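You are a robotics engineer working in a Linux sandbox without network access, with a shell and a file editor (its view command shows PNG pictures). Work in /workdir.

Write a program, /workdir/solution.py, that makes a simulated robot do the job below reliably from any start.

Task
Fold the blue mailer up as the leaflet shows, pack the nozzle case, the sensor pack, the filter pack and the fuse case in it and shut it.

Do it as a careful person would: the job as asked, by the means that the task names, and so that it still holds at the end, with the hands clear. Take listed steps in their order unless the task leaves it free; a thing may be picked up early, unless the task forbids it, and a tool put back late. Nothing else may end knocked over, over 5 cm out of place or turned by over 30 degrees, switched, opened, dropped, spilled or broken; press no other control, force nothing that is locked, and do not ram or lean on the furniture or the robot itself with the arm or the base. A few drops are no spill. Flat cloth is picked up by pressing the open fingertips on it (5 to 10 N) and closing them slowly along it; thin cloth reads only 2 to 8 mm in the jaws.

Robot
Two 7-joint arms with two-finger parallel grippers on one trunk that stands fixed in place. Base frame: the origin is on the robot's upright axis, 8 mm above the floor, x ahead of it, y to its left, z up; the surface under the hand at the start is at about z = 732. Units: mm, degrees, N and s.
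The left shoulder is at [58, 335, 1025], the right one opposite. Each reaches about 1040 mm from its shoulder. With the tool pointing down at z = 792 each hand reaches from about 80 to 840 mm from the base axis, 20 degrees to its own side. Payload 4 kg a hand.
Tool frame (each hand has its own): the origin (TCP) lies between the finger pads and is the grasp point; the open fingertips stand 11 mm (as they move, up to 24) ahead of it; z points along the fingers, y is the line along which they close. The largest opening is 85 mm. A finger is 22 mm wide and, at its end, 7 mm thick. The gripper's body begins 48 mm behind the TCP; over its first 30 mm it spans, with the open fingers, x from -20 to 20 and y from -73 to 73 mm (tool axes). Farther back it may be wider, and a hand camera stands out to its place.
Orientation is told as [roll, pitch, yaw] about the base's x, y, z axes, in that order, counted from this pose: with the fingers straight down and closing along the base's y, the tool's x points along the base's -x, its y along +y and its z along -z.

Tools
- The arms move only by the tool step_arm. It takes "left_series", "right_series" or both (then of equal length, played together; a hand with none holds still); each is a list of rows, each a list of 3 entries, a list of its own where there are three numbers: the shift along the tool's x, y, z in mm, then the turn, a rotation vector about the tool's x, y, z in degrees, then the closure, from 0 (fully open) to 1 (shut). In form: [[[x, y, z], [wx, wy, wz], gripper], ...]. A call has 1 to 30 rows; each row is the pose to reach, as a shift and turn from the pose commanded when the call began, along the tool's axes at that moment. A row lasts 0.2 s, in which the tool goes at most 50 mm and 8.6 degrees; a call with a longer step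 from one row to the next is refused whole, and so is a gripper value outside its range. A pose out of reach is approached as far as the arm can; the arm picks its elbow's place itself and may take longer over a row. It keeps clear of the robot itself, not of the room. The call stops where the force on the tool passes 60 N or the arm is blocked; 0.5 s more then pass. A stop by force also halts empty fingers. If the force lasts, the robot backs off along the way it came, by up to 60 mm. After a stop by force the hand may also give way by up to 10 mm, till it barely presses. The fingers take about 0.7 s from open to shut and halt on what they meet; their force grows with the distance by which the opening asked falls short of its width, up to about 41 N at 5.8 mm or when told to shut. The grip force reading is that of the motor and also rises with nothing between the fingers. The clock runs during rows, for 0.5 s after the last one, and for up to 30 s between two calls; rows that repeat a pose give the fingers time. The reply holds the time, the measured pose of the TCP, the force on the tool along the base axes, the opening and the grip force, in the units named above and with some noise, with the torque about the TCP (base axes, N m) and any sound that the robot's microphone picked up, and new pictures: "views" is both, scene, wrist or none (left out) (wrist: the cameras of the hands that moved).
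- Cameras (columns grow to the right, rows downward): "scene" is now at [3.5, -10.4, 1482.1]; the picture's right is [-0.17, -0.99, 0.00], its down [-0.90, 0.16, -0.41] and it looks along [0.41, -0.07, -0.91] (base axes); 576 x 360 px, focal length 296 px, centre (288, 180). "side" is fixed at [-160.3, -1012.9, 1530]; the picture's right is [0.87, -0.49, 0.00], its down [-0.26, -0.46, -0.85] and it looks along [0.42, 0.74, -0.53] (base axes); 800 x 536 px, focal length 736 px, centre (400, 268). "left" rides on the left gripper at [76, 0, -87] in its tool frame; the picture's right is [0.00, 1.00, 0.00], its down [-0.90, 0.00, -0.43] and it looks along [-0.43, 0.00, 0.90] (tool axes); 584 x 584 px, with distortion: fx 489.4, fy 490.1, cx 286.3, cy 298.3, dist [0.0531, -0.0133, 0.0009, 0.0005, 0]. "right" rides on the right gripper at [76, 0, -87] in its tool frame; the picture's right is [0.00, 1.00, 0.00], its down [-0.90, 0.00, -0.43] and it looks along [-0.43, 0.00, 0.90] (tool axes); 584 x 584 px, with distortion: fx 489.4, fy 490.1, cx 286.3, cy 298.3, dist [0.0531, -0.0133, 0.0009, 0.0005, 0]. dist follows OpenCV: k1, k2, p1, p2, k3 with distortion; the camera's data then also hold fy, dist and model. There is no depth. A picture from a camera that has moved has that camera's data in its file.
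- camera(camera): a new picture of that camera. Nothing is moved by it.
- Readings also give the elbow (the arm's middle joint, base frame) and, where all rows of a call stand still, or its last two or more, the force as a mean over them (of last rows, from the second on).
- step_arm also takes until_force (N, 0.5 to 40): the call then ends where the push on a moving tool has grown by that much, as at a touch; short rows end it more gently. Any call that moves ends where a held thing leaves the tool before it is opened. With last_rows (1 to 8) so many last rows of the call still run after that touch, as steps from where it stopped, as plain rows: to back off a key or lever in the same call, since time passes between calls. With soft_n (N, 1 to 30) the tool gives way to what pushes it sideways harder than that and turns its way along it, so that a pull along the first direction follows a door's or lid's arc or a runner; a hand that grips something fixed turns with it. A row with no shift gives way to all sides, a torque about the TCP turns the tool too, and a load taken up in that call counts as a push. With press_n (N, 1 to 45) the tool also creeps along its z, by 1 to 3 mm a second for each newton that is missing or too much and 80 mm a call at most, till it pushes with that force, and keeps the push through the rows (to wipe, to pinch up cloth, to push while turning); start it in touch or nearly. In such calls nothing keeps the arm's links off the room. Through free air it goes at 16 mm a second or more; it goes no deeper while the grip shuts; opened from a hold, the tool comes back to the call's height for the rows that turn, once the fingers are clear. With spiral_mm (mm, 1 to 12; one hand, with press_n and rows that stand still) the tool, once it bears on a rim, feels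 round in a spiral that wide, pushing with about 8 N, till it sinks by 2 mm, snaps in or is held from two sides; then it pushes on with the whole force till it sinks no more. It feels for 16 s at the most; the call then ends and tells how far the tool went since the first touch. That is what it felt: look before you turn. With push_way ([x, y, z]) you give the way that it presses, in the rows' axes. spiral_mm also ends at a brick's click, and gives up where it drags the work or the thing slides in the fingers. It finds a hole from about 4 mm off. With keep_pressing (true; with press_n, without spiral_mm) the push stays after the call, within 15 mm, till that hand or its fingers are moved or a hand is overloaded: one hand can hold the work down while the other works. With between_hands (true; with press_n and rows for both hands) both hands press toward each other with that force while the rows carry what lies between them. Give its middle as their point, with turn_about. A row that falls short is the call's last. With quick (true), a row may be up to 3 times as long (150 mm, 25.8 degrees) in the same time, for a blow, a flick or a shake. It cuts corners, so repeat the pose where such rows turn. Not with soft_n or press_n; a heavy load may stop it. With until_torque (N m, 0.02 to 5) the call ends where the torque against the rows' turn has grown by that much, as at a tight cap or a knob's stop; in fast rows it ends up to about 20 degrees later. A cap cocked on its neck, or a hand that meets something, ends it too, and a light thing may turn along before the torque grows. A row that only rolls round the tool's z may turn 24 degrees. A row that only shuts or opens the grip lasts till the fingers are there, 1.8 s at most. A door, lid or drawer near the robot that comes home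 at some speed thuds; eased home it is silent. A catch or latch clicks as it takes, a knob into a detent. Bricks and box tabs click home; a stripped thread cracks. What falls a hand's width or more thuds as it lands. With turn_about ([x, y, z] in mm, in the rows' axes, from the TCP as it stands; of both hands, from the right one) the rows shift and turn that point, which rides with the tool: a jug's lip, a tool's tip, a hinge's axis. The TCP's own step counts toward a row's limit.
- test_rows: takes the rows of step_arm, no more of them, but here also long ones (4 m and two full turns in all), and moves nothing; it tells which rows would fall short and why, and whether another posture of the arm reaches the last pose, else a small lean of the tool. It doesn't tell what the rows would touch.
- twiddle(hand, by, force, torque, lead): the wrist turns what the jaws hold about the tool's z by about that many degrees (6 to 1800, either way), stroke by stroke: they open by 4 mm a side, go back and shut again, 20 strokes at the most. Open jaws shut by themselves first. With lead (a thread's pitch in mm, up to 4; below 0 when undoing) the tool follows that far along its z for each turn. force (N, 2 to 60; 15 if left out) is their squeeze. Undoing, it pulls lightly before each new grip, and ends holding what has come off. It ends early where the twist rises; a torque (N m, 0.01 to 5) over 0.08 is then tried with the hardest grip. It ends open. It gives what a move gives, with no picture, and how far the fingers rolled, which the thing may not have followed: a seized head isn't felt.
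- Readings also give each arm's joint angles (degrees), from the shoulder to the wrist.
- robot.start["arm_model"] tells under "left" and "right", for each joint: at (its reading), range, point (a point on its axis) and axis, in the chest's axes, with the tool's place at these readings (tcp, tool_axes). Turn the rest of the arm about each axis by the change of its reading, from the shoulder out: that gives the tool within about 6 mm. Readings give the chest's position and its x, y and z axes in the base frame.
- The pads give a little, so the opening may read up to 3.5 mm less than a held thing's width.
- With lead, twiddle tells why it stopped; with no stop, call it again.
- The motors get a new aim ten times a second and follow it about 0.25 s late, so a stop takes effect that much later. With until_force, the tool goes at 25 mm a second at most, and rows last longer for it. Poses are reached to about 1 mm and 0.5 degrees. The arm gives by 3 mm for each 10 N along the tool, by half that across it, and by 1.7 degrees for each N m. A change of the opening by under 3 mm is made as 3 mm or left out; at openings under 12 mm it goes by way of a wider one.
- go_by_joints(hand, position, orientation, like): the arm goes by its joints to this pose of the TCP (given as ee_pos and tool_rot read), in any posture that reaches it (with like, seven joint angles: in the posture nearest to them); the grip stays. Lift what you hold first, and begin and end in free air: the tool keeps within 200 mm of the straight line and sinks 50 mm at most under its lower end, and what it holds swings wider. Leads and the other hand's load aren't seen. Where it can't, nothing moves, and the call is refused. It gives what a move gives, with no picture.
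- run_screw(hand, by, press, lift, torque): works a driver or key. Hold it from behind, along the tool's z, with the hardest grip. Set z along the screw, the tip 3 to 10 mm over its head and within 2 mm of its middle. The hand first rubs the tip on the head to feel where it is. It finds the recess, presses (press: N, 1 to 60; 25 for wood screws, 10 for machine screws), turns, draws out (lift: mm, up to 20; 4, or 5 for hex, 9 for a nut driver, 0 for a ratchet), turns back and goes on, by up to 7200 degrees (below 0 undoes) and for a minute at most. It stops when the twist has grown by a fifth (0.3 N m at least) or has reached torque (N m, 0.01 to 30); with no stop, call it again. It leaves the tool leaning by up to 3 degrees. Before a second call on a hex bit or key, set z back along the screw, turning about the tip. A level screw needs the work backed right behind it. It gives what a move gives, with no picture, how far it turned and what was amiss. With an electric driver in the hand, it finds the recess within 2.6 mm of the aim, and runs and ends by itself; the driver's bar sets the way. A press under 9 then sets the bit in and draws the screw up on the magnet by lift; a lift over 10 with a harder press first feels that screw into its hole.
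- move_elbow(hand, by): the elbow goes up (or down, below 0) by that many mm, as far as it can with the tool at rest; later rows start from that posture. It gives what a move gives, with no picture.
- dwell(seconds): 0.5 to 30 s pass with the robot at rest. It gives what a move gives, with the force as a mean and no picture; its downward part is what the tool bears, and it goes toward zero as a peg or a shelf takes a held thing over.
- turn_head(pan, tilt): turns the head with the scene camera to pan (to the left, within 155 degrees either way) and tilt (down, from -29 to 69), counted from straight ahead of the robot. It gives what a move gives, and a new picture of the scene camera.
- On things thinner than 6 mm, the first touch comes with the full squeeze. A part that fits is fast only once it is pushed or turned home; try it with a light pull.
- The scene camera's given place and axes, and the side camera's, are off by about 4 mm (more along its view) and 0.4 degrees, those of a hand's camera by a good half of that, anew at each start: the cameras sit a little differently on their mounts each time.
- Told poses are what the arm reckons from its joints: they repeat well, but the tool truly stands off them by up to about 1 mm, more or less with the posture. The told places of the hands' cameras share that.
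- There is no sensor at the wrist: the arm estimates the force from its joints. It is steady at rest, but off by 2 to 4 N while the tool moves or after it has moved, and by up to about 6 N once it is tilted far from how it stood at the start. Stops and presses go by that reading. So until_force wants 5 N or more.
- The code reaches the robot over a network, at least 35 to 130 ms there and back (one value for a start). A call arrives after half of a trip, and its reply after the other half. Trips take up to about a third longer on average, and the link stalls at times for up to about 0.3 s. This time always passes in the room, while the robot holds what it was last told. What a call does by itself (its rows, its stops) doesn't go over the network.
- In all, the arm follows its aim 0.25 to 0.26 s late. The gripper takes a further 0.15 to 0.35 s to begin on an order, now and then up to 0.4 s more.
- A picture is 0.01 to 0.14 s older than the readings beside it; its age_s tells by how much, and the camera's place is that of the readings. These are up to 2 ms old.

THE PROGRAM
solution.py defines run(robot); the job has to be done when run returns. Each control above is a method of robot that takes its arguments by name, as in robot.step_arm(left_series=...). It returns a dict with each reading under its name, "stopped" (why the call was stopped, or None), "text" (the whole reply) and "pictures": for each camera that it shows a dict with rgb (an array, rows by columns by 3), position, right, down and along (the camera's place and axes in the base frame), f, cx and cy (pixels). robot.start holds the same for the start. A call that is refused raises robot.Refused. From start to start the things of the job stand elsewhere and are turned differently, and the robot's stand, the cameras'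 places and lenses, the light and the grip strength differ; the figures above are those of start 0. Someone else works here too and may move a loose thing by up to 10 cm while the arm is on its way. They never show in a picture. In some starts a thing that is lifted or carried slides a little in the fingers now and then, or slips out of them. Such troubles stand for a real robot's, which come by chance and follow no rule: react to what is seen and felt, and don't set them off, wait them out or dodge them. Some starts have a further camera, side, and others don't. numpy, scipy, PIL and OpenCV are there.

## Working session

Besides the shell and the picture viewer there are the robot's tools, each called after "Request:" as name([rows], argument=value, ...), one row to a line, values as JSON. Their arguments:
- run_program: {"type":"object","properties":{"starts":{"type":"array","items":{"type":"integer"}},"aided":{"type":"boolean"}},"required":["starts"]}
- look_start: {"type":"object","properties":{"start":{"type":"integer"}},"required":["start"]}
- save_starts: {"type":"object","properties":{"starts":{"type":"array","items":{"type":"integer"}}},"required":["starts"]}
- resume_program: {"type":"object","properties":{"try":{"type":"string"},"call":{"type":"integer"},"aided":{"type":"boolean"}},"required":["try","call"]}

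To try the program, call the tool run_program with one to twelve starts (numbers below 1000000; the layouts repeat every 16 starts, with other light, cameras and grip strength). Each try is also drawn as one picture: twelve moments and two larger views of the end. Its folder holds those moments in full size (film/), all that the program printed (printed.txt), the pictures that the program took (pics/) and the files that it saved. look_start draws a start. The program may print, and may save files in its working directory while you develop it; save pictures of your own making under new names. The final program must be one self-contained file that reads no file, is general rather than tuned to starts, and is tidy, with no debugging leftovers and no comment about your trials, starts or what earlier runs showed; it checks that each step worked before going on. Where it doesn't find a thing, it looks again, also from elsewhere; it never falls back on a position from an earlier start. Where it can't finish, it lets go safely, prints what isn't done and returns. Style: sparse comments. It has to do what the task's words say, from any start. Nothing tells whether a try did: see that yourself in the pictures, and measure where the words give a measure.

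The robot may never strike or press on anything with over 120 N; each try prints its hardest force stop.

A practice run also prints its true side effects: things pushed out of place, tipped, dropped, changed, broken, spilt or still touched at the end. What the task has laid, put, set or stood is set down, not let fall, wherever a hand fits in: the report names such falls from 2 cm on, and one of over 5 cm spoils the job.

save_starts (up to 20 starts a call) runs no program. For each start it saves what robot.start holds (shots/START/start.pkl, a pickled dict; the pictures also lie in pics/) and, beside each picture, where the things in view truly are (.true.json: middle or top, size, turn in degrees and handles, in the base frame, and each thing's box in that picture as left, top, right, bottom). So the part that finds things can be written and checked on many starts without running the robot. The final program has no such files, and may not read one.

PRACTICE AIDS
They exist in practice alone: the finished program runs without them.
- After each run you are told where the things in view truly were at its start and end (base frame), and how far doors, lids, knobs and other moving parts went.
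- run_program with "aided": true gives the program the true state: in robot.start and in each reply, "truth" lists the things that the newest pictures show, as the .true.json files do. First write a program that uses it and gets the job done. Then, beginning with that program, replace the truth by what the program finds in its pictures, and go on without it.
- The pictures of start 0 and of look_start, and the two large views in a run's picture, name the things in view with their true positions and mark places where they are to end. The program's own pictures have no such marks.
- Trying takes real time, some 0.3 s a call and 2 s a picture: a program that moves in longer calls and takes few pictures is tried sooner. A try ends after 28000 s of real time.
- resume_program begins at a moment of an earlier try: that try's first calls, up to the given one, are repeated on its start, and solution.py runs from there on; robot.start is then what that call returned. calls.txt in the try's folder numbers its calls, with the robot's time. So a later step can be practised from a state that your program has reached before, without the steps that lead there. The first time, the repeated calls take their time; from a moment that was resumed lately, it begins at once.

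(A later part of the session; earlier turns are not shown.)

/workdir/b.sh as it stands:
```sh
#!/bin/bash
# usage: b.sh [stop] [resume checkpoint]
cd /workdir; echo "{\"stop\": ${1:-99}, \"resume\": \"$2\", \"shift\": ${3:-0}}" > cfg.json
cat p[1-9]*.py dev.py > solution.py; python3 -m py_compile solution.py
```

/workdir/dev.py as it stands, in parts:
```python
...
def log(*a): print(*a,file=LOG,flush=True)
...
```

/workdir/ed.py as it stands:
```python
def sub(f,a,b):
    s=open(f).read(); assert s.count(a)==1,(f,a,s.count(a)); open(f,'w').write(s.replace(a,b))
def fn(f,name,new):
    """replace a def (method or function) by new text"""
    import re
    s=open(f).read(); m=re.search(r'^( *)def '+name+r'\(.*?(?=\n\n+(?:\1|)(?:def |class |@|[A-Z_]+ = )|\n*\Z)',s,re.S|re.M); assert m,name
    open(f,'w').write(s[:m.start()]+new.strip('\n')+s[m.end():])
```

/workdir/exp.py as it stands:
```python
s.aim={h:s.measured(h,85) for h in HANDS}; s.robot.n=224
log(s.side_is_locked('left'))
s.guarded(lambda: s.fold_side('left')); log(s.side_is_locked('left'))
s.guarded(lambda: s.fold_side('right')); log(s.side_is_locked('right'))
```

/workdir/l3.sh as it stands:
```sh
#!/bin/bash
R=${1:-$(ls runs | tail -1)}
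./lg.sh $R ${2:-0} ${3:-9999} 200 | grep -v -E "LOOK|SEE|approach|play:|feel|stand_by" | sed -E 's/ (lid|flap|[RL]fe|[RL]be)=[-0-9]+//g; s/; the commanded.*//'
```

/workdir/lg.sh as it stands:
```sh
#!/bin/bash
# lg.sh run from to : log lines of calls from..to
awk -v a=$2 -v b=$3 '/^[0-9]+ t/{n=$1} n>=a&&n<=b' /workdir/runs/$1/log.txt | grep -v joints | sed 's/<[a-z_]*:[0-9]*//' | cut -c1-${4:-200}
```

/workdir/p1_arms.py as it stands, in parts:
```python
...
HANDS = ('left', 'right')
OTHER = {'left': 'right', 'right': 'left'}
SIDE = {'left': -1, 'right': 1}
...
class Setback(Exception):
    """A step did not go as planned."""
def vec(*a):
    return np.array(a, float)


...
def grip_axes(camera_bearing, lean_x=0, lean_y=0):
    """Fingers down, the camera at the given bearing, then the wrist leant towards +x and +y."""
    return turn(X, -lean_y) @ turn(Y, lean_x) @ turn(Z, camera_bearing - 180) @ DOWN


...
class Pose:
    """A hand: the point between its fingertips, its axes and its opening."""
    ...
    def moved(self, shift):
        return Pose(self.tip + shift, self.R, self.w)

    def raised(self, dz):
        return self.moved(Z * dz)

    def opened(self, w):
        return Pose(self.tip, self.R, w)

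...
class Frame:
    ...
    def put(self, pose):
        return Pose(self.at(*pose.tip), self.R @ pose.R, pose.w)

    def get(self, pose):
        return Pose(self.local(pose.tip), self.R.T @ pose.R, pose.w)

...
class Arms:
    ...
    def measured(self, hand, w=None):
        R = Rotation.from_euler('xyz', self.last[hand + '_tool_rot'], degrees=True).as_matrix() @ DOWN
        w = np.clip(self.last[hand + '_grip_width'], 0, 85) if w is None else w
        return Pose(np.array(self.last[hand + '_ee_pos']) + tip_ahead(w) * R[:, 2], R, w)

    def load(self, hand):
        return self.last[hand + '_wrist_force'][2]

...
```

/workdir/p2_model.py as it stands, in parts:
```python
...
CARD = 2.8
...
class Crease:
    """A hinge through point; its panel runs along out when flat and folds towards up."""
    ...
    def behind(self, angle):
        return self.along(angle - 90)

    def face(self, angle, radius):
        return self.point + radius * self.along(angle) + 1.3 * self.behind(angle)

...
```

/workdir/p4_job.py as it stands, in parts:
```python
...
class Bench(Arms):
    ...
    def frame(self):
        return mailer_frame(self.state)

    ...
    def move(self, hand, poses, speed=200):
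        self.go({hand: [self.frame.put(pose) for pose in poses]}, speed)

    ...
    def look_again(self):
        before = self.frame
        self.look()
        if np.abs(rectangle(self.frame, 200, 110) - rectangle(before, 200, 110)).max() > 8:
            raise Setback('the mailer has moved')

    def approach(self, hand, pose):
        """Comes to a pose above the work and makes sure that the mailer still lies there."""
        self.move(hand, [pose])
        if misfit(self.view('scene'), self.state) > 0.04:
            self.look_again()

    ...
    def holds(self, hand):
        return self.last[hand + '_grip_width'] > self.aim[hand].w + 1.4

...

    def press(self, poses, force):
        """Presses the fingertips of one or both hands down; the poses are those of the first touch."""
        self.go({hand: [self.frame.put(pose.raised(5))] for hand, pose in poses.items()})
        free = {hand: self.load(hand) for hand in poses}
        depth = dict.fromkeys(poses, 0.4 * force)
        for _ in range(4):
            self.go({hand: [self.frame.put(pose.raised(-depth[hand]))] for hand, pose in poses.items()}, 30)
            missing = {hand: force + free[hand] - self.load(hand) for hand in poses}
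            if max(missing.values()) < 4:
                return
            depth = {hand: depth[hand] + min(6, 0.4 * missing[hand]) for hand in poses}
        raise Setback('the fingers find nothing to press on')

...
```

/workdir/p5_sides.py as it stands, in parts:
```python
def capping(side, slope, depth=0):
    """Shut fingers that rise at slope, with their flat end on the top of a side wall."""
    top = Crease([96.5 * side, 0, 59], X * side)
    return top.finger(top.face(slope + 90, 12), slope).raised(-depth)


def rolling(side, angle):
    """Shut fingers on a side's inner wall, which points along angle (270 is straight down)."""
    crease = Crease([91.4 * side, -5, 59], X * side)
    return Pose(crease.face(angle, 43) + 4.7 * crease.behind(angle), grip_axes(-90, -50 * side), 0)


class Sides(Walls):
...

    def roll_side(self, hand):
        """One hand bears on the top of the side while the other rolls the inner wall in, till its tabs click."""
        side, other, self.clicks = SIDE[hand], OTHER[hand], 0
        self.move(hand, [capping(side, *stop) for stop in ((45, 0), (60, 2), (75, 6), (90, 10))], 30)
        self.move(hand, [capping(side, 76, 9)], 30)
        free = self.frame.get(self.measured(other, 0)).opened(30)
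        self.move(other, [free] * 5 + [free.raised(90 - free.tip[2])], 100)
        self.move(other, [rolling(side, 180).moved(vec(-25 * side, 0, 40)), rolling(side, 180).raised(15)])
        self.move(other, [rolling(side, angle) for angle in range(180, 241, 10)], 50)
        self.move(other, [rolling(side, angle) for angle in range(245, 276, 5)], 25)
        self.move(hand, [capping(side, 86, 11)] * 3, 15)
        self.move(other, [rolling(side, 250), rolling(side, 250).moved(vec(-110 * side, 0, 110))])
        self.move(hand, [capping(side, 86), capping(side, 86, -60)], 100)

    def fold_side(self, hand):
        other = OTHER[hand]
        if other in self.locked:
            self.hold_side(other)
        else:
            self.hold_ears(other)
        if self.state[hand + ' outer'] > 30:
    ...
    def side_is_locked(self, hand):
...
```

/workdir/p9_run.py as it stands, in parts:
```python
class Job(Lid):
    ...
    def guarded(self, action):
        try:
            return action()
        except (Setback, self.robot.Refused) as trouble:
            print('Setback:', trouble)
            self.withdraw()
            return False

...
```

```bash
cd /workdir && for r in 063_start0 063_start1 063_start12 058_start3 056_start13; do echo "## $r"; grep -E "roll_side|hold_ears:|click" runs/$r/log.txt | head -9 | sed -E 's/ (lid|flap|Ro)=[-0-9]+//g' | cut -c1-140; done; grep LOOK runs/063_start0/log.txt | grep -oE "LOOK [0-9]+|(front|back)=\S+" | tr '\n' ' ' | sed 's/LOOK/\n/g' | grep front | head -16
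```

```text
## 063_start0
191 t308 hold_ears:5 |r 96.2,0.9,18.0 w2.8 F-2,1,0 M-0,-0 y0 back=77 front=75 Lbe=91 Rbe=90 Rfe=90
211 t338 roll_side:4 |l -78.0,1.8,38.1 w46.5 F-1,1,2 M-0,-1 y-1 Lbe=91 Lfe=91 Li=52 Lo=89 Lt=73 Rbe=90 Rfe=90
213 t343 roll_side:7 |l -96.4,0.7,19.1 w12.8 F-0,1,2 M-0,-2 y0 TILT1 Lbe=90 Lfe=90 Li=114 Lo=90 Lt=66 Rbe=90 Rfe=90
214 t347 roll_side:9 |l -93.0,-0.2,79.4 w0.0 F-0,1,-0 M-1,-1 y-1 Lbe=89 Lfe=89 Li=62 Lo=51 Lt=41 Rbe=89 Rfe=89
218 t351 roll_side:11 |l -93.5,-0.3,122.0 w0.0 F0,0,-1 M-1,-1 y-1 back=91 front=91 Li=62 Lt=41 Rbe=90 Rfe=89
228 t376 hold_ears:5 |r 95.2,-0.2,16.6 w2.8 F-0,0,-1 M-1,-1 y-0 back=84 front=84 Li=62 Rbe=90 Rfe=90
238 t388 roll_side:4 |l -84.6,0.8,55.4 w48.8 F-13,-3,32 M4,1 y-0 Lbe=91 Lfe=91 Li=21 Lo=44 Lt=97 Rbe=92 Rfe=92
239 t392 roll_side:7 |l -96.3,-0.9,19.7 w8.5 F0,-0,3 M1,-1 y-0 Lbe=90 Lfe=90 Li=65 Lt=104 Rbe=92 Rfe=92
240 t397 roll_side:9 |l -92.6,-0.9,79.2 w0.0 F0,0,-1 M-1,-1 y-0 Lbe=91 Lfe=91 Li=14 Lo=22 Lt=75 Rbe=90 Rfe=90
## 063_start1
189 t293 hold_ears:5 |r 95.2,-0.2,17.7 w2.8 F-1,-0,0 M0,-0 y-0 back=75 front=77 Lbe=92 Rbe=90 Rfe=90
209 t323 roll_side:4 |l -78.3,0.8,38.8 w45.6 F-0,-0,1 M-0,1 y-0 Lbe=92 Lfe=91 Li=41 Lo=90 Lt=80 Rbe=90 Rfe=90
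210 t327 roll_side:7 |l -96.4,2.0,20.1 w13.9 F-1,1,6 M1,1 y-0 Lbe=90 Lfe=90 Li=107 Lo=90 Lt=73 Rbe=91 Rfe=90
211 t331 roll_side:9 |l -93.2,0.5,78.4 w0.0 F-0,1,-0 M-1,-0 y-0 Lbe=90 Lfe=89 Li=60 Lo=52 Lt=49 Rbe=89 Rfe=89
215 t335 roll_side:11 |l -93.6,0.5,121.0 w0.0 F1,1,-1 M-1,-0 y-0 back=90 front=91 Li=60 Lt=49 Rbe=89 Rfe=89
225 t358 hold_ears:5 |r 95.4,-0.0,17.8 w2.8 F0,-0,0 M0,0 y-0 back=84 front=84 Rbe=90 Rfe=90
235 t370 roll_side:4 |l -84.5,2.7,54.0 w49.3 F-12,-3,32 M4,2 y-0 Lbe=92 Lfe=92 Li=-3 Lo=45 Lt=116 Rbe=92 Rfe=92
237 t375 roll_side:7 |l -96.5,1.2,19.8 w6.8 F2,0,6 M0,2 y-0 Lbe=90 Lfe=90 Li=67 Lt=103 Rbe=90 Rfe=90
238 t379 roll_side:9 |l -93.2,0.6,78.4 w0.0 F0,0,0 M0,1 y-0 Lbe=92 Lfe=92 Li=16 Lo=21 Lt=75 Rbe=90 Rfe=90
## 063_start12
191 t313 hold_ears:5 |r 95.3,-1.5,17.2 w2.7 F1,0,0 M0,-0 y-0 back=79 front=76 Lfe=91 Rbe=90 Rfe=91
211 t342 roll_side:4 |l -78.9,-0.1,37.6 w45.9 F3,-0,4 M0,-1 y-0 Lbe=91 Lfe=91 Li=44 Lo=90 Lt=80 Rbe=91 Rfe=90
212 t347 roll_side:7 |l -97.7,0.4,17.8 w14.9 F1,-0,4 M-1,0 y-0 Lbe=90 Lfe=90 Li=106 Lo=90 Lt=74 Rbe=89 Rfe=89
213 t350 roll_side:9 |l -93.5,-0.7,77.8 w0.0 F1,1,0 M-1,-1 y-0 Lbe=90 Lfe=90 Li=104 Lo=90 Lt=76 Rbe=90 Rfe=89
    >> 215 heard: click, click
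217 t354 roll_side:11 |l -92.7,-0.3,120.2 w0.0 F1,-1,-3 M-1,-1 y-0 back=91 front=91 Li=86 Lt=93 Rbe=90 Rfe=90
241 t398 roll_side:4 |r 77.5,-1.6,39.2 w46.4 F-2,-1,1 M-1,0 y0 Lbe=90 Lfe=90 Li=88 Lo=90 Lt=93 Rbe=90 Rfe=90 Ri=19 Rt=98
242 t402 roll_side:7 |r 98.0,-1.1,19.8 w15.1 F2,-2,8 M0,0 y0 Lbe=90 Lfe=90 Li=87 Lo=90 Lt=93 Rbe=90 Rfe=90 Ri=104 Rt=76
243 t406 roll_side:9 |r 92.7,-1.3,78.6 w0.0 F1,-1,-1 M0,1 y0 Lbe=90 Lfe=90 Li=87 Lo=90 Lt=93 Rbe=90 Rfe=90 Ri=100 Rt=79
## 058_start3
199 t308 hold_ears:5 |r 96.7,0.6,17.5 w3.1 F0,1,-0 M0,1 y-0 back=75 front=76 Lfe=92 Rbe=89 Rfe=89
217 t335 roll_side:3 |l -62.4,-0.7,70.3 w0.0 F-3,1,1 M1,-1 y0 Lbe=90 Lfe=92 Li=12 Lo=90 Lt=67 Rbe=90 Rfe=91
218 t338 roll_side:5 |l -76.4,-0.6,40.7 w46.5 F0,1,2 M-0,-0 y-1 Lbe=90 Lfe=92 Li=17 Lo=90 Lt=98 Rbe=90 Rfe=90
219 t342 roll_side:8 |l -97.2,-0.1,19.3 w14.9 F-1,3,3 M-0,-0 y-1 Lbe=90 Lfe=90 Li=105 Lo=90 Lt=75 Rbe=89 Rfe=89
220 t345 roll_side:10 |l -92.2,-0.5,79.7 w0.0 F-0,-0,1 M-0,-0 y-1 Lbe=90 Lfe=90 Li=102 Lo=90 Lt=78 Rbe=90 Rfe=90
    >> 222 heard: click, click
224 t348 roll_side:12 |l -92.5,-0.3,121.5 w0.0 F-1,-1,-2 M-0,-0 y-1 back=90 front=90 Li=86 Lt=93 Rbe=90 Rfe=90
247 t388 roll_side:3 |r 64.3,0.1,69.1 w0.0 F1,1,0 M-0,1 y-0 Lbe=90 Lfe=90 Li=87 Lo=90 Lt=93 Rbe=90 Rfe=90 Ri=13 Rt=69
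248 t391 roll_side:5 |r 78.5,0.3,39.8 w46.5 F-0,-1,2 M-0,1 y-0 Lbe=90 Lfe=90 Li=87 Lo=90 Lt=93 Rbe=90 Rfe=90 Ri=18 Rt=99
## 056_start13
175 t290 hold_ears:4 |r 94.9,-0.4,18.6 w2.7 F-1,2,1 M0,1 y0 back=72 front=74 Lfe=92 Rbe=90 Rfe=90
194 t316 roll_side:3 |l -62.2,-0.4,69.3 w0.0 F-2,2,1 M0,-2 y1 Lbe=91 Lfe=92 Li=13 Lo=90 Lt=69 Rbe=90 Rfe=90
195 t319 roll_side:5 |l -77.2,-0.2,39.4 w45.9 F-1,2,3 M0,-2 y1 Lbe=91 Lfe=92 Li=18 Lo=90 Lt=99 Rbe=90 Rfe=90
196 t324 roll_side:8 |l -96.9,0.8,19.1 w14.3 F1,3,4 M1,-1 y0 Lbe=90 Lfe=90 Li=105 Lo=90 Lt=75 Rbe=91 Rfe=91
197 t327 roll_side:10 |l -92.4,0.2,66.5 w0.0 F-1,1,-1 M0,-1 y0 Lbe=90 Lfe=90 Li=101 Lo=90 Lt=78 Rbe=90 Rfe=90
    >> 198 heard: click, click
198 t328 roll_side:11 |l -91.7,-0.3,60.4 w0.0 F-3,-2,13 M0,-1 y0 Lbe=90 Lfe=90 Li=98 Lo=90 Lt=81 Rbe=90 Rfe=90
199 t329 roll_side:12 |l -92.7,-1.0,121.4 w0.0 F-2,1,-3 M0,-1 y0 back=87 front=91 Li=98 Lt=81 Rbe=90 Rfe=90
220 t369 roll_side:3 |r 63.3,0.3,69.3 w0.0 F-1,2,3 M-1,1 y-0 Lbe=90 Lfe=90 Li=99 Lo=90 Lt=82 Rbe=90 Rfe=90 Ri=14 Rt=67
 107 front=86/84 
 116 front=85/84 
 131 front=86/84 back=83/83 
 141 front=86/84 back=77/77 
 149 front=86/84 back=78/78 
 165 front=79/77 back=76/77 
 173 front=79/77 back=77/77 
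 186 front=77/75 back=76/77 
 199 front=95/92 back=92/92 
 224 front=86/91 back=83/91 
 234 front=95/92 back=92/92 
 252 front=86/91 back=83/91 
 262 front=95/92 back=92/92 
 288 front=86/92 back=83/92 
 298 front=95/92 back=92/92 
 324 front=86/92 back=83/92 
```

```bash
cd /workdir && ./l3.sh 058_start3 199 218 | cut -c1-130; ./l3.sh 056_start13 175 195 | grep -E '\|r' | cut -c1-130; grep -n -A14 "def fold_side" runs/058_start3/solution.py | head -24;  grep -n -A12 "def hold_ears" runs/058_start3/solution.py
```

```text
199 t308 hold_ears:5 |r 96.7,0.6,17.5 w3.1 F0,1,-0 M0,1 y-0 back=75 front=76
200 t309 press:2 |r 96.7,0.6,17.5 w3.1 F0,0,-0 M0,1 y-0 back=75 front=76
201 t310 press:6 |r 95.5,0.9,3.3 w2.8 F1,-2,9 M0,1 y-0 back=91 front=91
202 t311 press:6 |r 95.4,0.9,3.1 w2.8 F3,-5,20 M0,1 y-0 back=92 front=92
203 t312 press:6 |r 95.4,0.9,2.9 w2.8 F6,-7,33 M0,1 y-0 back=92 front=92
207 t315 lift_side:16 |l -234.5,-0.7,70.7 w0.0 F1,0,1 M-0,1 y-1 back=92 front=92
210 t321 lift_side:20 |l -185.0,-0.4,57.8 w0.0 F-2,-0,1 M-0,1 y-1 back=92 front=92 Li=15 Lo=7 Lt=52
211 t323 lift_side:21 |l -234.5,-0.9,3.3 w0.0 F1,1,-1 M-0,1 y-1 back=92 front=92 Li=4 Lo=1 Lt=24
212 t325 lift_side:22 |l -187.4,-0.3,28.6 w0.0 F-4,-2,-2 M-0,1 y-1 back=92 front=92 Li=8 Lo=8 Lt=34
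213 t326 lift_side:23 |l -163.4,-0.7,57.4 w0.0 F-3,0,-0 M-0,1 y-1 Li=10 Lo=29 Lt=42
214 t328 lift_side:24 |l -109.2,-0.9,81.0 w0.0 F-1,1,1 M-0,1 y-1 Li=10 Lo=70 Lt=41
215 t330 lift_side:25 |l -72.8,-1.3,72.0 w0.0 F-1,-1,2 M-0,1 y-1 Li=14 Lo=90 Lt=59
216 t332 fold_side:8 |r 95.2,-0.3,3.8 w3.1 F-1,-0,-0 M-0,1 y-1 Li=14 Lo=90 Lt=61
217 t335 roll_side:3 |l -62.4,-0.7,70.3 w0.0 F-3,1,1 M1,-1 y0 Li=12 Lo=90 Lt=67
218 t338 roll_side:5 |l -76.4,-0.6,40.7 w46.5 F0,1,2 M-0,-0 y-1 Li=17 Lo=90 Lt=98
175 t290 hold_ears:4 |r 94.9,-0.4,18.6 w2.7 F-1,2,1 M0,1 y0 back=72 front=74
176 t291 press:2 |r 94.9,-0.4,18.6 w2.7 F-1,2,1 M0,1 y0 back=72 front=74
177 t292 press:6 |r 94.3,1.2,6.5 w3.2 F-1,2,8 M0,1 y0 back=84 front=88
178 t293 press:6 |r 94.2,1.5,3.1 w3.2 F0,0,13 M0,1 y0 back=88 front=92
179 t294 press:6 |r 94.2,1.5,2.9 w3.2 F3,-2,26 M0,1 y0 back=88 front=92
180 t294 press:6 |r 94.1,1.5,2.8 w3.2 F4,-4,35 M0,1 y0 back=88 front=92
193 t313 fold_side:9 |r 95.2,-0.1,3.9 w2.7 F-1,1,0 M0,0 y-1 Li=14 Lo=90 Lt=62
1228:    def fold_side(self, hand):
1229-        other = OTHER[hand]
1230-        if other in self.locked:
1231-            self.hold_side(other)
1232-        else:
1233-            self.hold_ears(other)
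1234-        self.lift_side(hand)
1235-        if other not in self.locked:
1236-            self.go({other: [self.aim[other].raised(self.measured(other, 0).tip[2] - self.aim[other].tip[2] + 1.5)]}, 25)
1237-        self.clicks = 0
1238-        self.roll_side(hand)
1239-        self.state.update({hand + ' outer': 90, hand + ' top': 90, hand + ' inner': 90, 'front': 90, 'back': 89})
1240-        free = self.frame.get(self.measured(other, 0)).opened(30)
1241-        self.move(other, [free] * 5 + [free.raised(90)], 100)
1242-
1169:    def hold_ears(self, hand):
1170-        """Pinches both ears of one end and wipes them down, which sets the long walls upright."""
1171-        pinch = Pose([95 * SIDE[hand], 0, 18], grip_axes(-90), 0)
1172-        wide = pinch.opened(40)
1173-        self.approach(hand, wide.raised(100))
1174-        self.move(hand, [wide] + [pinch.opened(w) for w in (20, 10, 0, 0, 0)])
1175-        self.press({hand: pinch.raised(-5)}, 35)
1176-        self.state.update(front=90, back=90)
1177-        self.look_again()
1178-        if not self.holds(hand):
1179-            raise Setback('the fingers have missed the ears')
1180-
1181-    def hold_side(self, hand):
```

```bash
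cd /workdir && python3 - <<'E'
from ed import *
f='p5_sides.py'
fn(f,'hold_ears','''
    def hold_ears(self, hand):
        """Pinches both ears of one end and draws them down to the base, just so far that the long walls stand upright."""
        lean = 89 - (self.state['front'] + self.state['back']) / 2
        down = Pose([95 * SIDE[hand], 0, CARD], grip_axes(-90), 0)
        pinch = down.raised(max(0.9 * lean, 1))
        self.approach(hand, pinch.opened(40).raised(100))
        self.move(hand, [pinch.opened(40).raised(12), pinch.opened(20).raised(4)] + [pinch.opened(w) for w in (12, 12, 0, 0, 0, 0)])
        self.move(hand, [down], 30)
        self.press({hand: down}, 35, 0)
        self.state.update(front=89, back=89)
        self.look_again()
        if not self.holds(hand):
            raise Setback('the fingers have missed the ears')
''')
sub('p4_job.py','def press(self, poses, force):','def press(self, poses, force, above=5):')
sub('p4_job.py','self.frame.put(pose.raised(5))] for','self.frame.put(pose.raised(above))] for')
fn(f,'roll_side','''
    def roll_side(self, hand):
        """One hand bears on the top of the side while the other rolls the inner wall in, till its tabs click."""
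        side, other, self.clicks = SIDE[hand], OTHER[hand], 0
        self.move(hand, [capping(side, *stop) for stop in ((45, 0), (60, 2), (75, 6))], 30)
        self.move(hand, [capping(side, 93, 10)] * 3, 30)
        free = self.frame.get(self.measured(other, 0)).opened(30)
        self.move(other, [free] * 5 + [free.raised(90 - free.tip[2])], 100)
        self.move(hand, [capping(side, 80, 9)], 30)
        self.move(other, [rolling(side, 180).moved(vec(-25 * side, 0, 40)), rolling(side, 180).raised(15)])
        self.move(other, [rolling(side, angle) for angle in range(180, 241, 10)], 50)
        self.move(hand, [capping(side, 66, 8)], 30)
        self.move(other, [rolling(side, angle) for angle in range(245, 271, 5)], 25)
        self.move(other, [rolling(side, 276)]*2, 25)
        self.move(other, [rolling(side, 282)]*2, 25)
        self.move(hand, [capping(side, 86, 11)] * 3, 15)
        self.move(other, [rolling(side, 250), rolling(side, 250).moved(vec(-110 * side, 0, 110))])
        self.move(hand, [capping(side, 92, 11)] * 3, 15)
        self.move(hand, [capping(side, 90), capping(side, 90, -60)], 100)
''')
E
cat > exp.py <<'E'
s.aim={h:s.measured(h,85) for h in HANDS}; s.robot.n=224
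log(s.side_is_locked('left'))
s.guarded(lambda: s.fold_side('left'))
if s.side_is_locked('left'):
    s.guarded(lambda: s.fold_side('right')); log(s.side_is_locked('right'))
E
./b.sh 99 runs/063_start0/cp5.pkl
```

```text
(no output)
```

Request:
resume_program(try="063_start0", call=224, aided=true)

```text
start 0: the program ran to its end; ended at 422 s after 36 calls; force stops 0; side effects: none; picture: runs/069_start0/film.png
truly, at the start (base frame, mm): blue mailer middle [467.0, 47.0, 733.0], turned 112.0 degrees; nozzle case middle [592.0, 216.0, 740.0], turned -11.0 degrees; blue mailer inside top [463.0, 45.0, 735.0], turned 112.0 degrees; sensor pack middle [393.0, 386.0, 740.0], turned 128.0 degrees; filter pack middle [273.0, -236.0, 740.0], turned 61.0 degrees; fuse case middle [281.0, -355.0, 740.0], turned 57.0 degrees; blue mailer left inner wall middle [540.0, -129.0, 733.0], turned to 0.0 degrees (shut 90.0, open 0.0); blue mailer right front ear middle [499.0, 190.0, 733.0], turned to -0.0 degrees (shut 90.0, open 0.0); blue mailer left wall top middle [528.0, -100.0, 733.0], turned to 0.0 degrees (shut 90.0, open 0.0); blue mailer left outer wall middle [515.0, -70.0, 733.0], turned to -0.0 degrees (shut 90.0, open 0.0); blue mailer left back ear middle [435.0, -96.0, 733.0], turned to 0.0 degrees (shut 90.0, open 0.0); blue mailer right inner wall middle [394.0, 223.0, 733.0], turned to 0.0 degrees (shut 90.0, open 0.0); blue mailer right wall top middle [406.0, 194.0, 733.0], turned to 0.0 degrees (shut 90.0, open 0.0); blue mailer right outer wall middle [418.0, 164.0, 733.0], turned to -0.0 degrees (shut 90.0, open 0.0); blue mailer left front ear middle [590.0, -32.0, 733.0], turned to -0.0 degrees (shut 90.0, open 0.0);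 blue mailer left lid wing middle [352.0, -117.0, 733.0], turned to 0.0 degrees (shut 90.0, open 0.0)
truly, at the end (base frame, mm): blue mailer middle [444.0, -1.0, 733.0], turned -91.0 degrees; nozzle case middle [628.0, 282.0, 740.0], turned -11.0 degrees; blue mailer inside top [448.0, -1.0, 735.0], turned -91.0 degrees; sensor pack middle [393.0, 386.0, 740.0], turned 128.0 degrees; filter pack middle [273.0, -236.0, 740.0], turned 61.0 degrees; fuse case middle [281.0, -355.0, 740.0], turned 57.0 degrees; blue mailer right lid wing middle [541.0, -111.0, 833.0], turned to 0.1 degrees (shut 90.0, open 0.0); blue mailer left lid wing middle [544.0, 105.0, 833.0], turned to 0.1 degrees (shut 90.0, open 0.0); blue mailer left inner wall middle [445.0, 103.0, 792.0], turned to 62.0 degrees (shut 90.0, open 0.0); blue mailer left wall top middle [446.0, 131.0, 782.0], turned to 51.4 degrees (shut 90.0, open 0.0); blue mailer left front ear middle [411.0, 95.0, 763.0], turned to 88.8 degrees (shut 90.0, open 0.0); blue mailer right front ear middle [407.0, -95.0, 763.0], turned to 90.9 degrees (shut 90.0, open 0.0); blue mailer left outer wall middle [446.0, 115.0, 756.0], turned to 52.2 degrees (shut 90.0, open 0.0); blue mailer right back ear middle [477.0, -97.0, 764.0], turned to 90.4 degrees (shut 90.0, open 0.0); blue mailer left back ear middle [480.0, 94.0, 764.0], turned to 86.9 degrees (shut 90.0, open 0.0); blue mailer tuck flap middle [592.0, -4.0, 895.0], turned to 1.0 degrees (shut 90.0, open 0.0)
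truly, parts that move: blue mailer left inner wall turns from 90 (shut) to 0 (open) degrees: 0 at the start, 0 to 103.1 on the way, 62 at the end; blue mailer right front ear turns from 90 (shut) to 0 (open) degrees: -0 at the start, -0 to 91.5 on the way, 90.9 at the end; blue mailer left wall top turns from 90 (shut) to 0 (open) degrees: 0 at the start, 0 to 94.3 on the way, 51.4 at the end; blue mailer left outer wall turns from 90 (shut) to 0 (open) degrees: -0 at the start, -0 to 90.6 on the way, 52.2 at the end; blue mailer left back ear turns from 90 (shut) to 0 (open) degrees: 0 at the start, 0 to 94.1 on the way, 86.9 at the end; blue mailer right inner wall turns from 90 (shut) to 0 (open) degrees: 0 at the start, 0 to 0 on the way, -0 at the end; blue mailer right wall top turns from 90 (shut) to 0 (open) degrees: 0 at the start, 0 to 0 on the way, 0 at the end; blue mailer right outer wall turns from 90 (shut) to 0 (open) degrees: -0 at the start, -0 to 0.7 on the way, 0 at the end
```

```bash
cd /workdir && ./l3.sh | cut -c1-150
```

```text
False
232 t378 hold_ears:6 |r 95.1,-1.5,6.6 w2.8 F-1,1,6 M-1,-0 y-0 back=84 front=84 Li=62 Ro=1
233 t378 hold_ears:7 |r 94.8,-1.5,6.5 w2.8 F-2,1,9 M-1,-0 y-0 back=84 front=84 Li=62 Ro=1
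234 t379 press:2 |r 94.8,-1.5,6.5 w2.8 F-1,0,9 M-1,-0 y-0 back=84 front=84 Li=62 Ro=1
235 t380 press:6 |r 93.8,-1.3,2.4 w3.2 F1,-7,30 M-1,-0 y-0 back=88 front=89
236 t381 press:6 |r 93.7,-1.3,2.3 w3.2 F3,-9,42 M-1,-0 y-0 back=88 front=89
240 t385 gather_side:6 |l -192.1,-0.1,14.4 w0.0 F0,-2,0 M-0,-0 y-0 back=88 front=89 Li=62 Lo=50 Lt=41
241 t388 gather_side:7 |l -107.9,-0.3,54.6 w0.0 F-1,-1,-0 M-0,-0 y-0 Li=62 Lo=88 Lt=41
242 t390 roll_side:3 |l -97.8,1.0,60.4 w0.0 F-4,-3,9 M-0,-0 y-0 Li=62 Lo=90 Lt=72
243 t392 roll_side:4 |l -97.1,1.2,59.5 w0.0 F-5,-3,16 M-0,-0 y-0 Li=62 Lo=90 Lt=93
244 t394 roll_side:6 |r 94.6,-2.0,90.6 w30.0 F-1,-0,-2 M-0,-0 y-0 Li=62 Lo=91 Lt=94
245 t395 roll_side:7 |l -95.8,1.6,59.7 w0.0 F-1,-2,14 M1,1 y-0 Li=61 Lo=91 Lt=83
246 t398 roll_side:8 |r -46.9,-6.3,79.2 w0.0 F-0,1,3 M1,1 y-0 back=88 front=88 Li=61 Lo=91 Lt=83
247 t400 roll_side:9 |r -62.9,-6.4,23.6 w0.0 F2,-1,3 M1,1 y-0 back=88 front=87 Li=61 Lo=91 Lt=83
248 t401 roll_side:10 |l -94.9,2.0,60.3 w0.0 F1,-1,14 M1,1 y-0 back=84 front=84 Li=64 Lo=90 Lt=81
249 t403 roll_side:11 |r -80.4,-6.1,17.5 w0.0 F9,-2,7 M-0,-0 y-0 back=84 front=84 Li=87 Lo=89 Lt=81
250 t404 roll_side:12 |r -84.0,-5.2,17.6 w0.0 F11,-1,9 M-3,1 y-0 back=83 front=84 Li=93 Lo=90 Lt=76
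251 t405 roll_side:13 |r -87.5,-5.0,18.1 w0.0 F14,-2,8 M-3,1 y-0 back=83 front=84 Li=102 Lo=90 Lt=71
252 t406 roll_side:14 |l -99.2,3.8,61.6 w0.0 F-10,-2,21 M-3,1 y-0 back=83 front=84 Li=103 Lo=91 Lt=70
253 t409 roll_side:15 |r 38.6,-5.9,130.5 w0.0 F-1,-0,4 M-1,1 y-0 back=83 front=84 Li=102 Lo=91 Lt=71
254 t410 roll_side:16 |l -96.6,4.1,61.8 w0.0 F-6,-1,23 M-1,1 y-0 back=83 front=84 Li=102 Lo=91 Lt=71
255 t412 roll_side:17 |l -96.5,-0.3,120.5 w0.0 F0,-0,-0 M1,-0 y-0 Li=62 Lo=52 Lt=51
```

```bash
cd /workdir && cat > exp.py <<'E'
s.robot.n=247; side=-1; hand='left'; other='right'
s.state.update(pickle.load(open('/workdir/runs/069_start0/looks/239.pkl','rb'))[1])
s.aim={'left':s.frame.put(capping(side,80,9)),'right':s.frame.put(rolling(side,240))}
def roll(angle):
    crease = Crease([91.4 * side, -5, np.interp(angle,[250,275],[59,64])], X * side)
    return Pose(crease.face(angle, 48) + 4.7 * crease.behind(angle), grip_axes(-90, -50 * side), 0)
s.move(hand, [capping(side, 65, 5), capping(side, 45, 2)], 30)
s.move(other, [roll(a) for a in range(245, 266, 5)], 25)
for a in (270,274,278): s.move(other, [roll(a)]*2, 25)
s.move(hand, [capping(side, 65, 5)], 30)
s.move(hand, [capping(side, 86, 11)] * 3, 15)
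s.move(other, [roll(250), roll(250).moved(vec(-110 * side, 0, 110))])
s.move(hand, [capping(side, 92, 12)] * 3, 15)
s.move(hand, [capping(side, 90), capping(side, 90, -60)], 100)
E
ls runs/069_start0/looks
```

```text
228.pkl
239.pkl
260.pkl
```

Request:
resume_program(try="069_start0", call=247, aided=true)

```text
start 0: the program ran to its end; ended at 416 s after 10 calls; force stops 0; side effects: none; picture: runs/070_start0/film.png
truly, at the start (base frame, mm): blue mailer middle [467.0, 47.0, 733.0], turned 112.0 degrees; nozzle case middle [592.0, 216.0, 740.0], turned -11.0 degrees; blue mailer inside top [463.0, 45.0, 735.0], turned 112.0 degrees; sensor pack middle [393.0, 386.0, 740.0], turned 128.0 degrees; filter pack middle [273.0, -236.0, 740.0], turned 61.0 degrees; fuse case middle [281.0, -355.0, 740.0], turned 57.0 degrees; blue mailer left inner wall middle [540.0, -129.0, 733.0], turned to 0.0 degrees (shut 90.0, open 0.0); blue mailer right front ear middle [499.0, 190.0, 733.0], turned to -0.0 degrees (shut 90.0, open 0.0); blue mailer left wall top middle [528.0, -100.0, 733.0], turned to 0.0 degrees (shut 90.0, open 0.0); blue mailer left outer wall middle [515.0, -70.0, 733.0], turned to -0.0 degrees (shut 90.0, open 0.0); blue mailer left back ear middle [435.0, -96.0, 733.0], turned to 0.0 degrees (shut 90.0, open 0.0); blue mailer right inner wall middle [394.0, 223.0, 733.0], turned to 0.0 degrees (shut 90.0, open 0.0); blue mailer right wall top middle [406.0, 194.0, 733.0], turned to 0.0 degrees (shut 90.0, open 0.0); blue mailer right outer wall middle [418.0, 164.0, 733.0], turned to -0.0 degrees (shut 90.0, open 0.0); blue mailer left front ear middle [590.0, -32.0, 733.0], turned to -0.0 degrees (shut 90.0, open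 0.0); blue mailer left lid wing middle [352.0, -117.0, 733.0], turned to 0.0 degrees (shut 90.0, open 0.0)
truly, at the end (base frame, mm): blue mailer middle [445.0, -3.0, 733.0], turned -91.0 degrees; nozzle case middle [628.0, 282.0, 740.0], turned -11.0 degrees; blue mailer inside top [449.0, -3.0, 735.0], turned -91.0 degrees; sensor pack middle [393.0, 386.0, 740.0], turned 128.0 degrees; filter pack middle [273.0, -236.0, 740.0], turned 61.0 degrees; fuse case middle [281.0, -355.0, 740.0], turned 57.0 degrees; blue mailer left wall top middle [447.0, 92.0, 791.0], turned to 88.7 degrees (shut 90.0, open 0.0); blue mailer left lid wing middle [538.0, 103.0, 837.0], turned to 0.1 degrees (shut 90.0, open 0.0); blue mailer left inner wall middle [447.0, 89.0, 763.0], turned to 90.6 degrees (shut 90.0, open 0.0); blue mailer left outer wall middle [448.0, 96.0, 762.0], turned to 89.5 degrees (shut 90.0, open 0.0); blue mailer right lid wing middle [533.0, -113.0, 837.0], turned to 0.1 degrees (shut 90.0, open 0.0); blue mailer lid middle [535.0, -5.0, 836.0], turned to -32.3 degrees (shut 90.0, open 0.0); blue mailer left front ear middle [415.0, 93.0, 762.0], turned to 89.5 degrees (shut 90.0, open 0.0); blue mailer left back ear middle [480.0, 91.0, 762.0], turned to 89.5 degrees (shut 90.0, open 0.0); blue mailer right front ear middle [410.0, -97.0, 762.0], turned to 90.9 degrees (shut 90.0, open 0.0); blue mailer right back ear middle [476.0, -98.0, 762.0], turned to 90.4 degrees (shut 90.0, open 0.0)
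truly, parts that move: blue mailer left inner wall turns from 90 (shut) to 0 (open) degrees: 0 at the start, 0 to 108.7 on the way, 90.6 at the end; blue mailer right front ear turns from 90 (shut) to 0 (open) degrees: -0 at the start, -0 to 91.5 on the way, 90.9 at the end; blue mailer left wall top turns from 90 (shut) to 0 (open) degrees: 0 at the start, 0 to 94.3 on the way, 88.7 at the end; blue mailer left outer wall turns from 90 (shut) to 0 (open) degrees: -0 at the start, -0 to 90.6 on the way, 89.5 at the end; blue mailer left back ear turns from 90 (shut) to 0 (open) degrees: 0 at the start, 0 to 94.1 on the way, 89.5 at the end; blue mailer right inner wall turns from 90 (shut) to 0 (open) degrees: 0 at the start, 0 to 0 on the way, -0 at the end; blue mailer right wall top turns from 90 (shut) to 0 (open) degrees: 0 at the start, 0 to 0 on the way, 0 at the end; blue mailer right outer wall turns from 90 (shut) to 0 (open) degrees: -0 at the start, -0 to 0.7 on the way, 0 at the end
```

```bash
cd /workdir && ./l3.sh | cut -c1-150
```

```text
248 t402 <module>:6 |l -97.0,0.8,60.2 w0.0 F-1,-2,3 M2,1 y-0 back=83 front=84 Li=73 Lo=89 Lt=72
249 t404 <module>:7 |r -79.5,-6.2,14.0 w0.0 F3,2,2 M2,1 y-0 back=83 front=84 Li=98 Lo=89 Lt=74
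250 t405 <module>:8 |r -83.1,-6.6,14.5 w0.0 F6,0,3 M-1,-0 y-0 back=83 front=84 Li=102 Lo=90 Lt=71
251 t406 <module>:8 |r -85.8,-6.3,14.6 w0.0 F5,2,3 M-1,-0 y-0 back=83 front=84 Li=106 Lo=90 Lt=69
252 t407 <module>:8 |r -89.3,-6.6,14.8 w0.0 F6,1,2 M-2,-0 y-0 back=83 front=84 Li=109 Lo=90 Lt=71
253 t409 <module>:9 |l -99.5,1.4,59.5 w0.0 F-5,-2,10 M-2,-0 y-0 back=83 front=84 Li=104 Lo=90 Lt=76
    >> 254 heard: click, click
254 t410 <module>:10 |l -99.5,1.9,60.0 w0.0 F-10,-5,22 M-2,-0 y-0 back=84 front=84 Li=98 Lo=90 Lt=82
255 t413 <module>:11 |r 40.6,-6.4,125.9 w0.0 F-1,-1,3 M3,2 y-0 Li=96 Lo=90 Lt=84
256 t414 <module>:12 |l -94.9,3.6,59.8 w0.0 F-3,-2,20 M3,2 y-0 Li=90 Lo=90 Lt=90
257 t416 <module>:13 |l -96.3,0.1,120.9 w0.0 F-0,1,-1 M3,1 y-0 Li=91 Lo=90 Lt=89
```

```bash
cd /workdir && python3 - <<'E'
from ed import *
f='p5_sides.py'
fn(f,'rolling','''
def rolling(side, angle):
    """Shut fingers on a side's inner wall, which points along angle; they rise as its tabs slide over the base."""
    crease = Crease([91.4 * side, -5, np.interp(angle, [250, 275], [59, 64])], X * side)
    return Pose(crease.face(angle, np.interp(angle, [200, 245], [43, 48])) + 4.7 * crease.behind(angle),
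                grip_axes(-90, -50 * side), 0)
''')
fn(f,'roll_side','''
    def roll_side(self, hand):
        """One hand holds the top of the side while the other rolls the inner wall in, then presses its tabs home."""
        side, other, self.clicks = SIDE[hand], OTHER[hand], 0

        def cap(*stops):
            self.move(hand, [capping(side, *stop) for stop in stops], 25)

        cap((45, 0), (60, 2), (75, 6), (84, 9))
        free, above = self.frame.get(self.measured(other, 0)).opened(30), rolling(side, 180).raised(20)
        self.move(other, [free] * 5 + [free.raised(90 - free.tip[2])], 100)
        self.move(other, [above.moved(vec(-25 * side, 0, 20)), above])
        self.move(other, [rolling(side, angle) for angle in range(180, 241, 10)], 50)
        cap((65, 5), (45, 2))
        self.move(other, [rolling(side, angle) for angle in (*range(245, 281, 5), 280)], 25)
        cap((65, 5), (86, 11), (86, 12), (86, 12))
        self.move(other, [rolling(side, 250), rolling(side, 250).moved(vec(-110 * side, 0, 110))])
        cap((92, 13), (92, 13), (92, 13), (90, 0))
        self.move(hand, [capping(side, 90, -60)])
''')
E
rm exp.py; ./b.sh 7 runs/063_start0/cp5.pkl
```

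```text
(no output)
```

Request:
resume_program(try="063_start0", call=187, aided=true)

```text
start 0: the program ran to its end; ended at 587 s after 149 calls; force stops 0; side effects: none; picture: runs/071_start0/film.png
truly, at the start (base frame, mm): blue mailer middle [467.0, 47.0, 733.0], turned 112.0 degrees; nozzle case middle [592.0, 216.0, 740.0], turned -11.0 degrees; blue mailer inside top [463.0, 45.0, 735.0], turned 112.0 degrees; sensor pack middle [393.0, 386.0, 740.0], turned 128.0 degrees; filter pack middle [273.0, -236.0, 740.0], turned 61.0 degrees; fuse case middle [281.0, -355.0, 740.0], turned 57.0 degrees; blue mailer left inner wall middle [540.0, -129.0, 733.0], turned to 0.0 degrees (shut 90.0, open 0.0); blue mailer right front ear middle [499.0, 190.0, 733.0], turned to -0.0 degrees (shut 90.0, open 0.0); blue mailer left wall top middle [528.0, -100.0, 733.0], turned to 0.0 degrees (shut 90.0, open 0.0); blue mailer left outer wall middle [515.0, -70.0, 733.0], turned to -0.0 degrees (shut 90.0, open 0.0); blue mailer left back ear middle [435.0, -96.0, 733.0], turned to 0.0 degrees (shut 90.0, open 0.0); blue mailer right inner wall middle [394.0, 223.0, 733.0], turned to 0.0 degrees (shut 90.0, open 0.0); blue mailer right wall top middle [406.0, 194.0, 733.0], turned to 0.0 degrees (shut 90.0, open 0.0); blue mailer right outer wall middle [418.0, 164.0, 733.0], turned to -0.0 degrees (shut 90.0, open 0.0); blue mailer left front ear middle [590.0, -32.0, 733.0], turned to -0.0 degrees (shut 90.0, open 0.0); blue mailer left lid wing middle [352.0, -117.0, 733.0], turned to 0.0 degrees (shut 90.0, open 0.0)
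truly, at the end (base frame, mm): blue mailer middle [450.0, -1.0, 733.0], turned -90.0 degrees; nozzle case middle [628.0, 282.0, 740.0], turned -11.0 degrees; blue mailer inside top [454.0, -1.0, 735.0], turned -90.0 degrees; sensor pack middle [393.0, 386.0, 740.0], turned 128.0 degrees; filter pack middle [273.0, -236.0, 740.0], turned 61.0 degrees; fuse case middle [281.0, -355.0, 740.0], turned 57.0 degrees; blue mailer left lid wing middle [537.0, 107.0, 837.0], turned to 0.1 degrees (shut 90.0, open 0.0); blue mailer right lid wing middle [538.0, -109.0, 837.0], turned to 0.1 degrees (shut 90.0, open 0.0); blue mailer left wall top middle [449.0, 94.0, 791.0], turned to 90.4 degrees (shut 90.0, open 0.0); blue mailer right wall top middle [450.0, -96.0, 790.0], turned to 91.3 degrees (shut 90.0, open 0.0); blue mailer left outer wall middle [449.0, 97.0, 762.0], turned to 89.5 degrees (shut 90.0, open 0.0); blue mailer left inner wall middle [449.0, 90.0, 762.0], turned to 88.9 degrees (shut 90.0, open 0.0); blue mailer right outer wall middle [450.0, -100.0, 762.0], turned to 89.5 degrees (shut 90.0, open 0.0); blue mailer left front ear middle [417.0, 94.0, 761.0], turned to 89.5 degrees (shut 90.0, open 0.0); blue mailer right inner wall middle [450.0, -93.0, 762.0], turned to 88.0 degrees (shut 90.0, open 0.0); blue mailer right front ear middle [418.0, -96.0, 761.0], turned to 89.5 degrees (shut 90.0, open 0.0)
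truly, parts that move: blue mailer left inner wall turns from 90 (shut) to 0 (open) degrees: 0 at the start, 0 to 105.6 on the way, 88.9 at the end; blue mailer right front ear turns from 90 (shut) to 0 (open) degrees: -0 at the start, -0 to 93.3 on the way, 89.5 at the end; blue mailer left wall top turns from 90 (shut) to 0 (open) degrees: 0 at the start, 0 to 99 on the way, 90.4 at the end; blue mailer left outer wall turns from 90 (shut) to 0 (open) degrees: -0 at the start, -0 to 90.7 on the way, 89.5 at the end; blue mailer left back ear turns from 90 (shut) to 0 (open) degrees: 0 at the start, 0 to 95.7 on the way, 89.5 at the end; blue mailer right inner wall turns from 90 (shut) to 0 (open) degrees: 0 at the start, 0 to 109 on the way, 88 at the end; blue mailer right wall top turns from 90 (shut) to 0 (open) degrees: 0 at the start, 0 to 99.1 on the way, 91.3 at the end; blue mailer right outer wall turns from 90 (shut) to 0 (open) degrees: -0 at the start, -0 to 90.5 on the way, 89.5 at the end
tries 5:2@253 6:3@336
```

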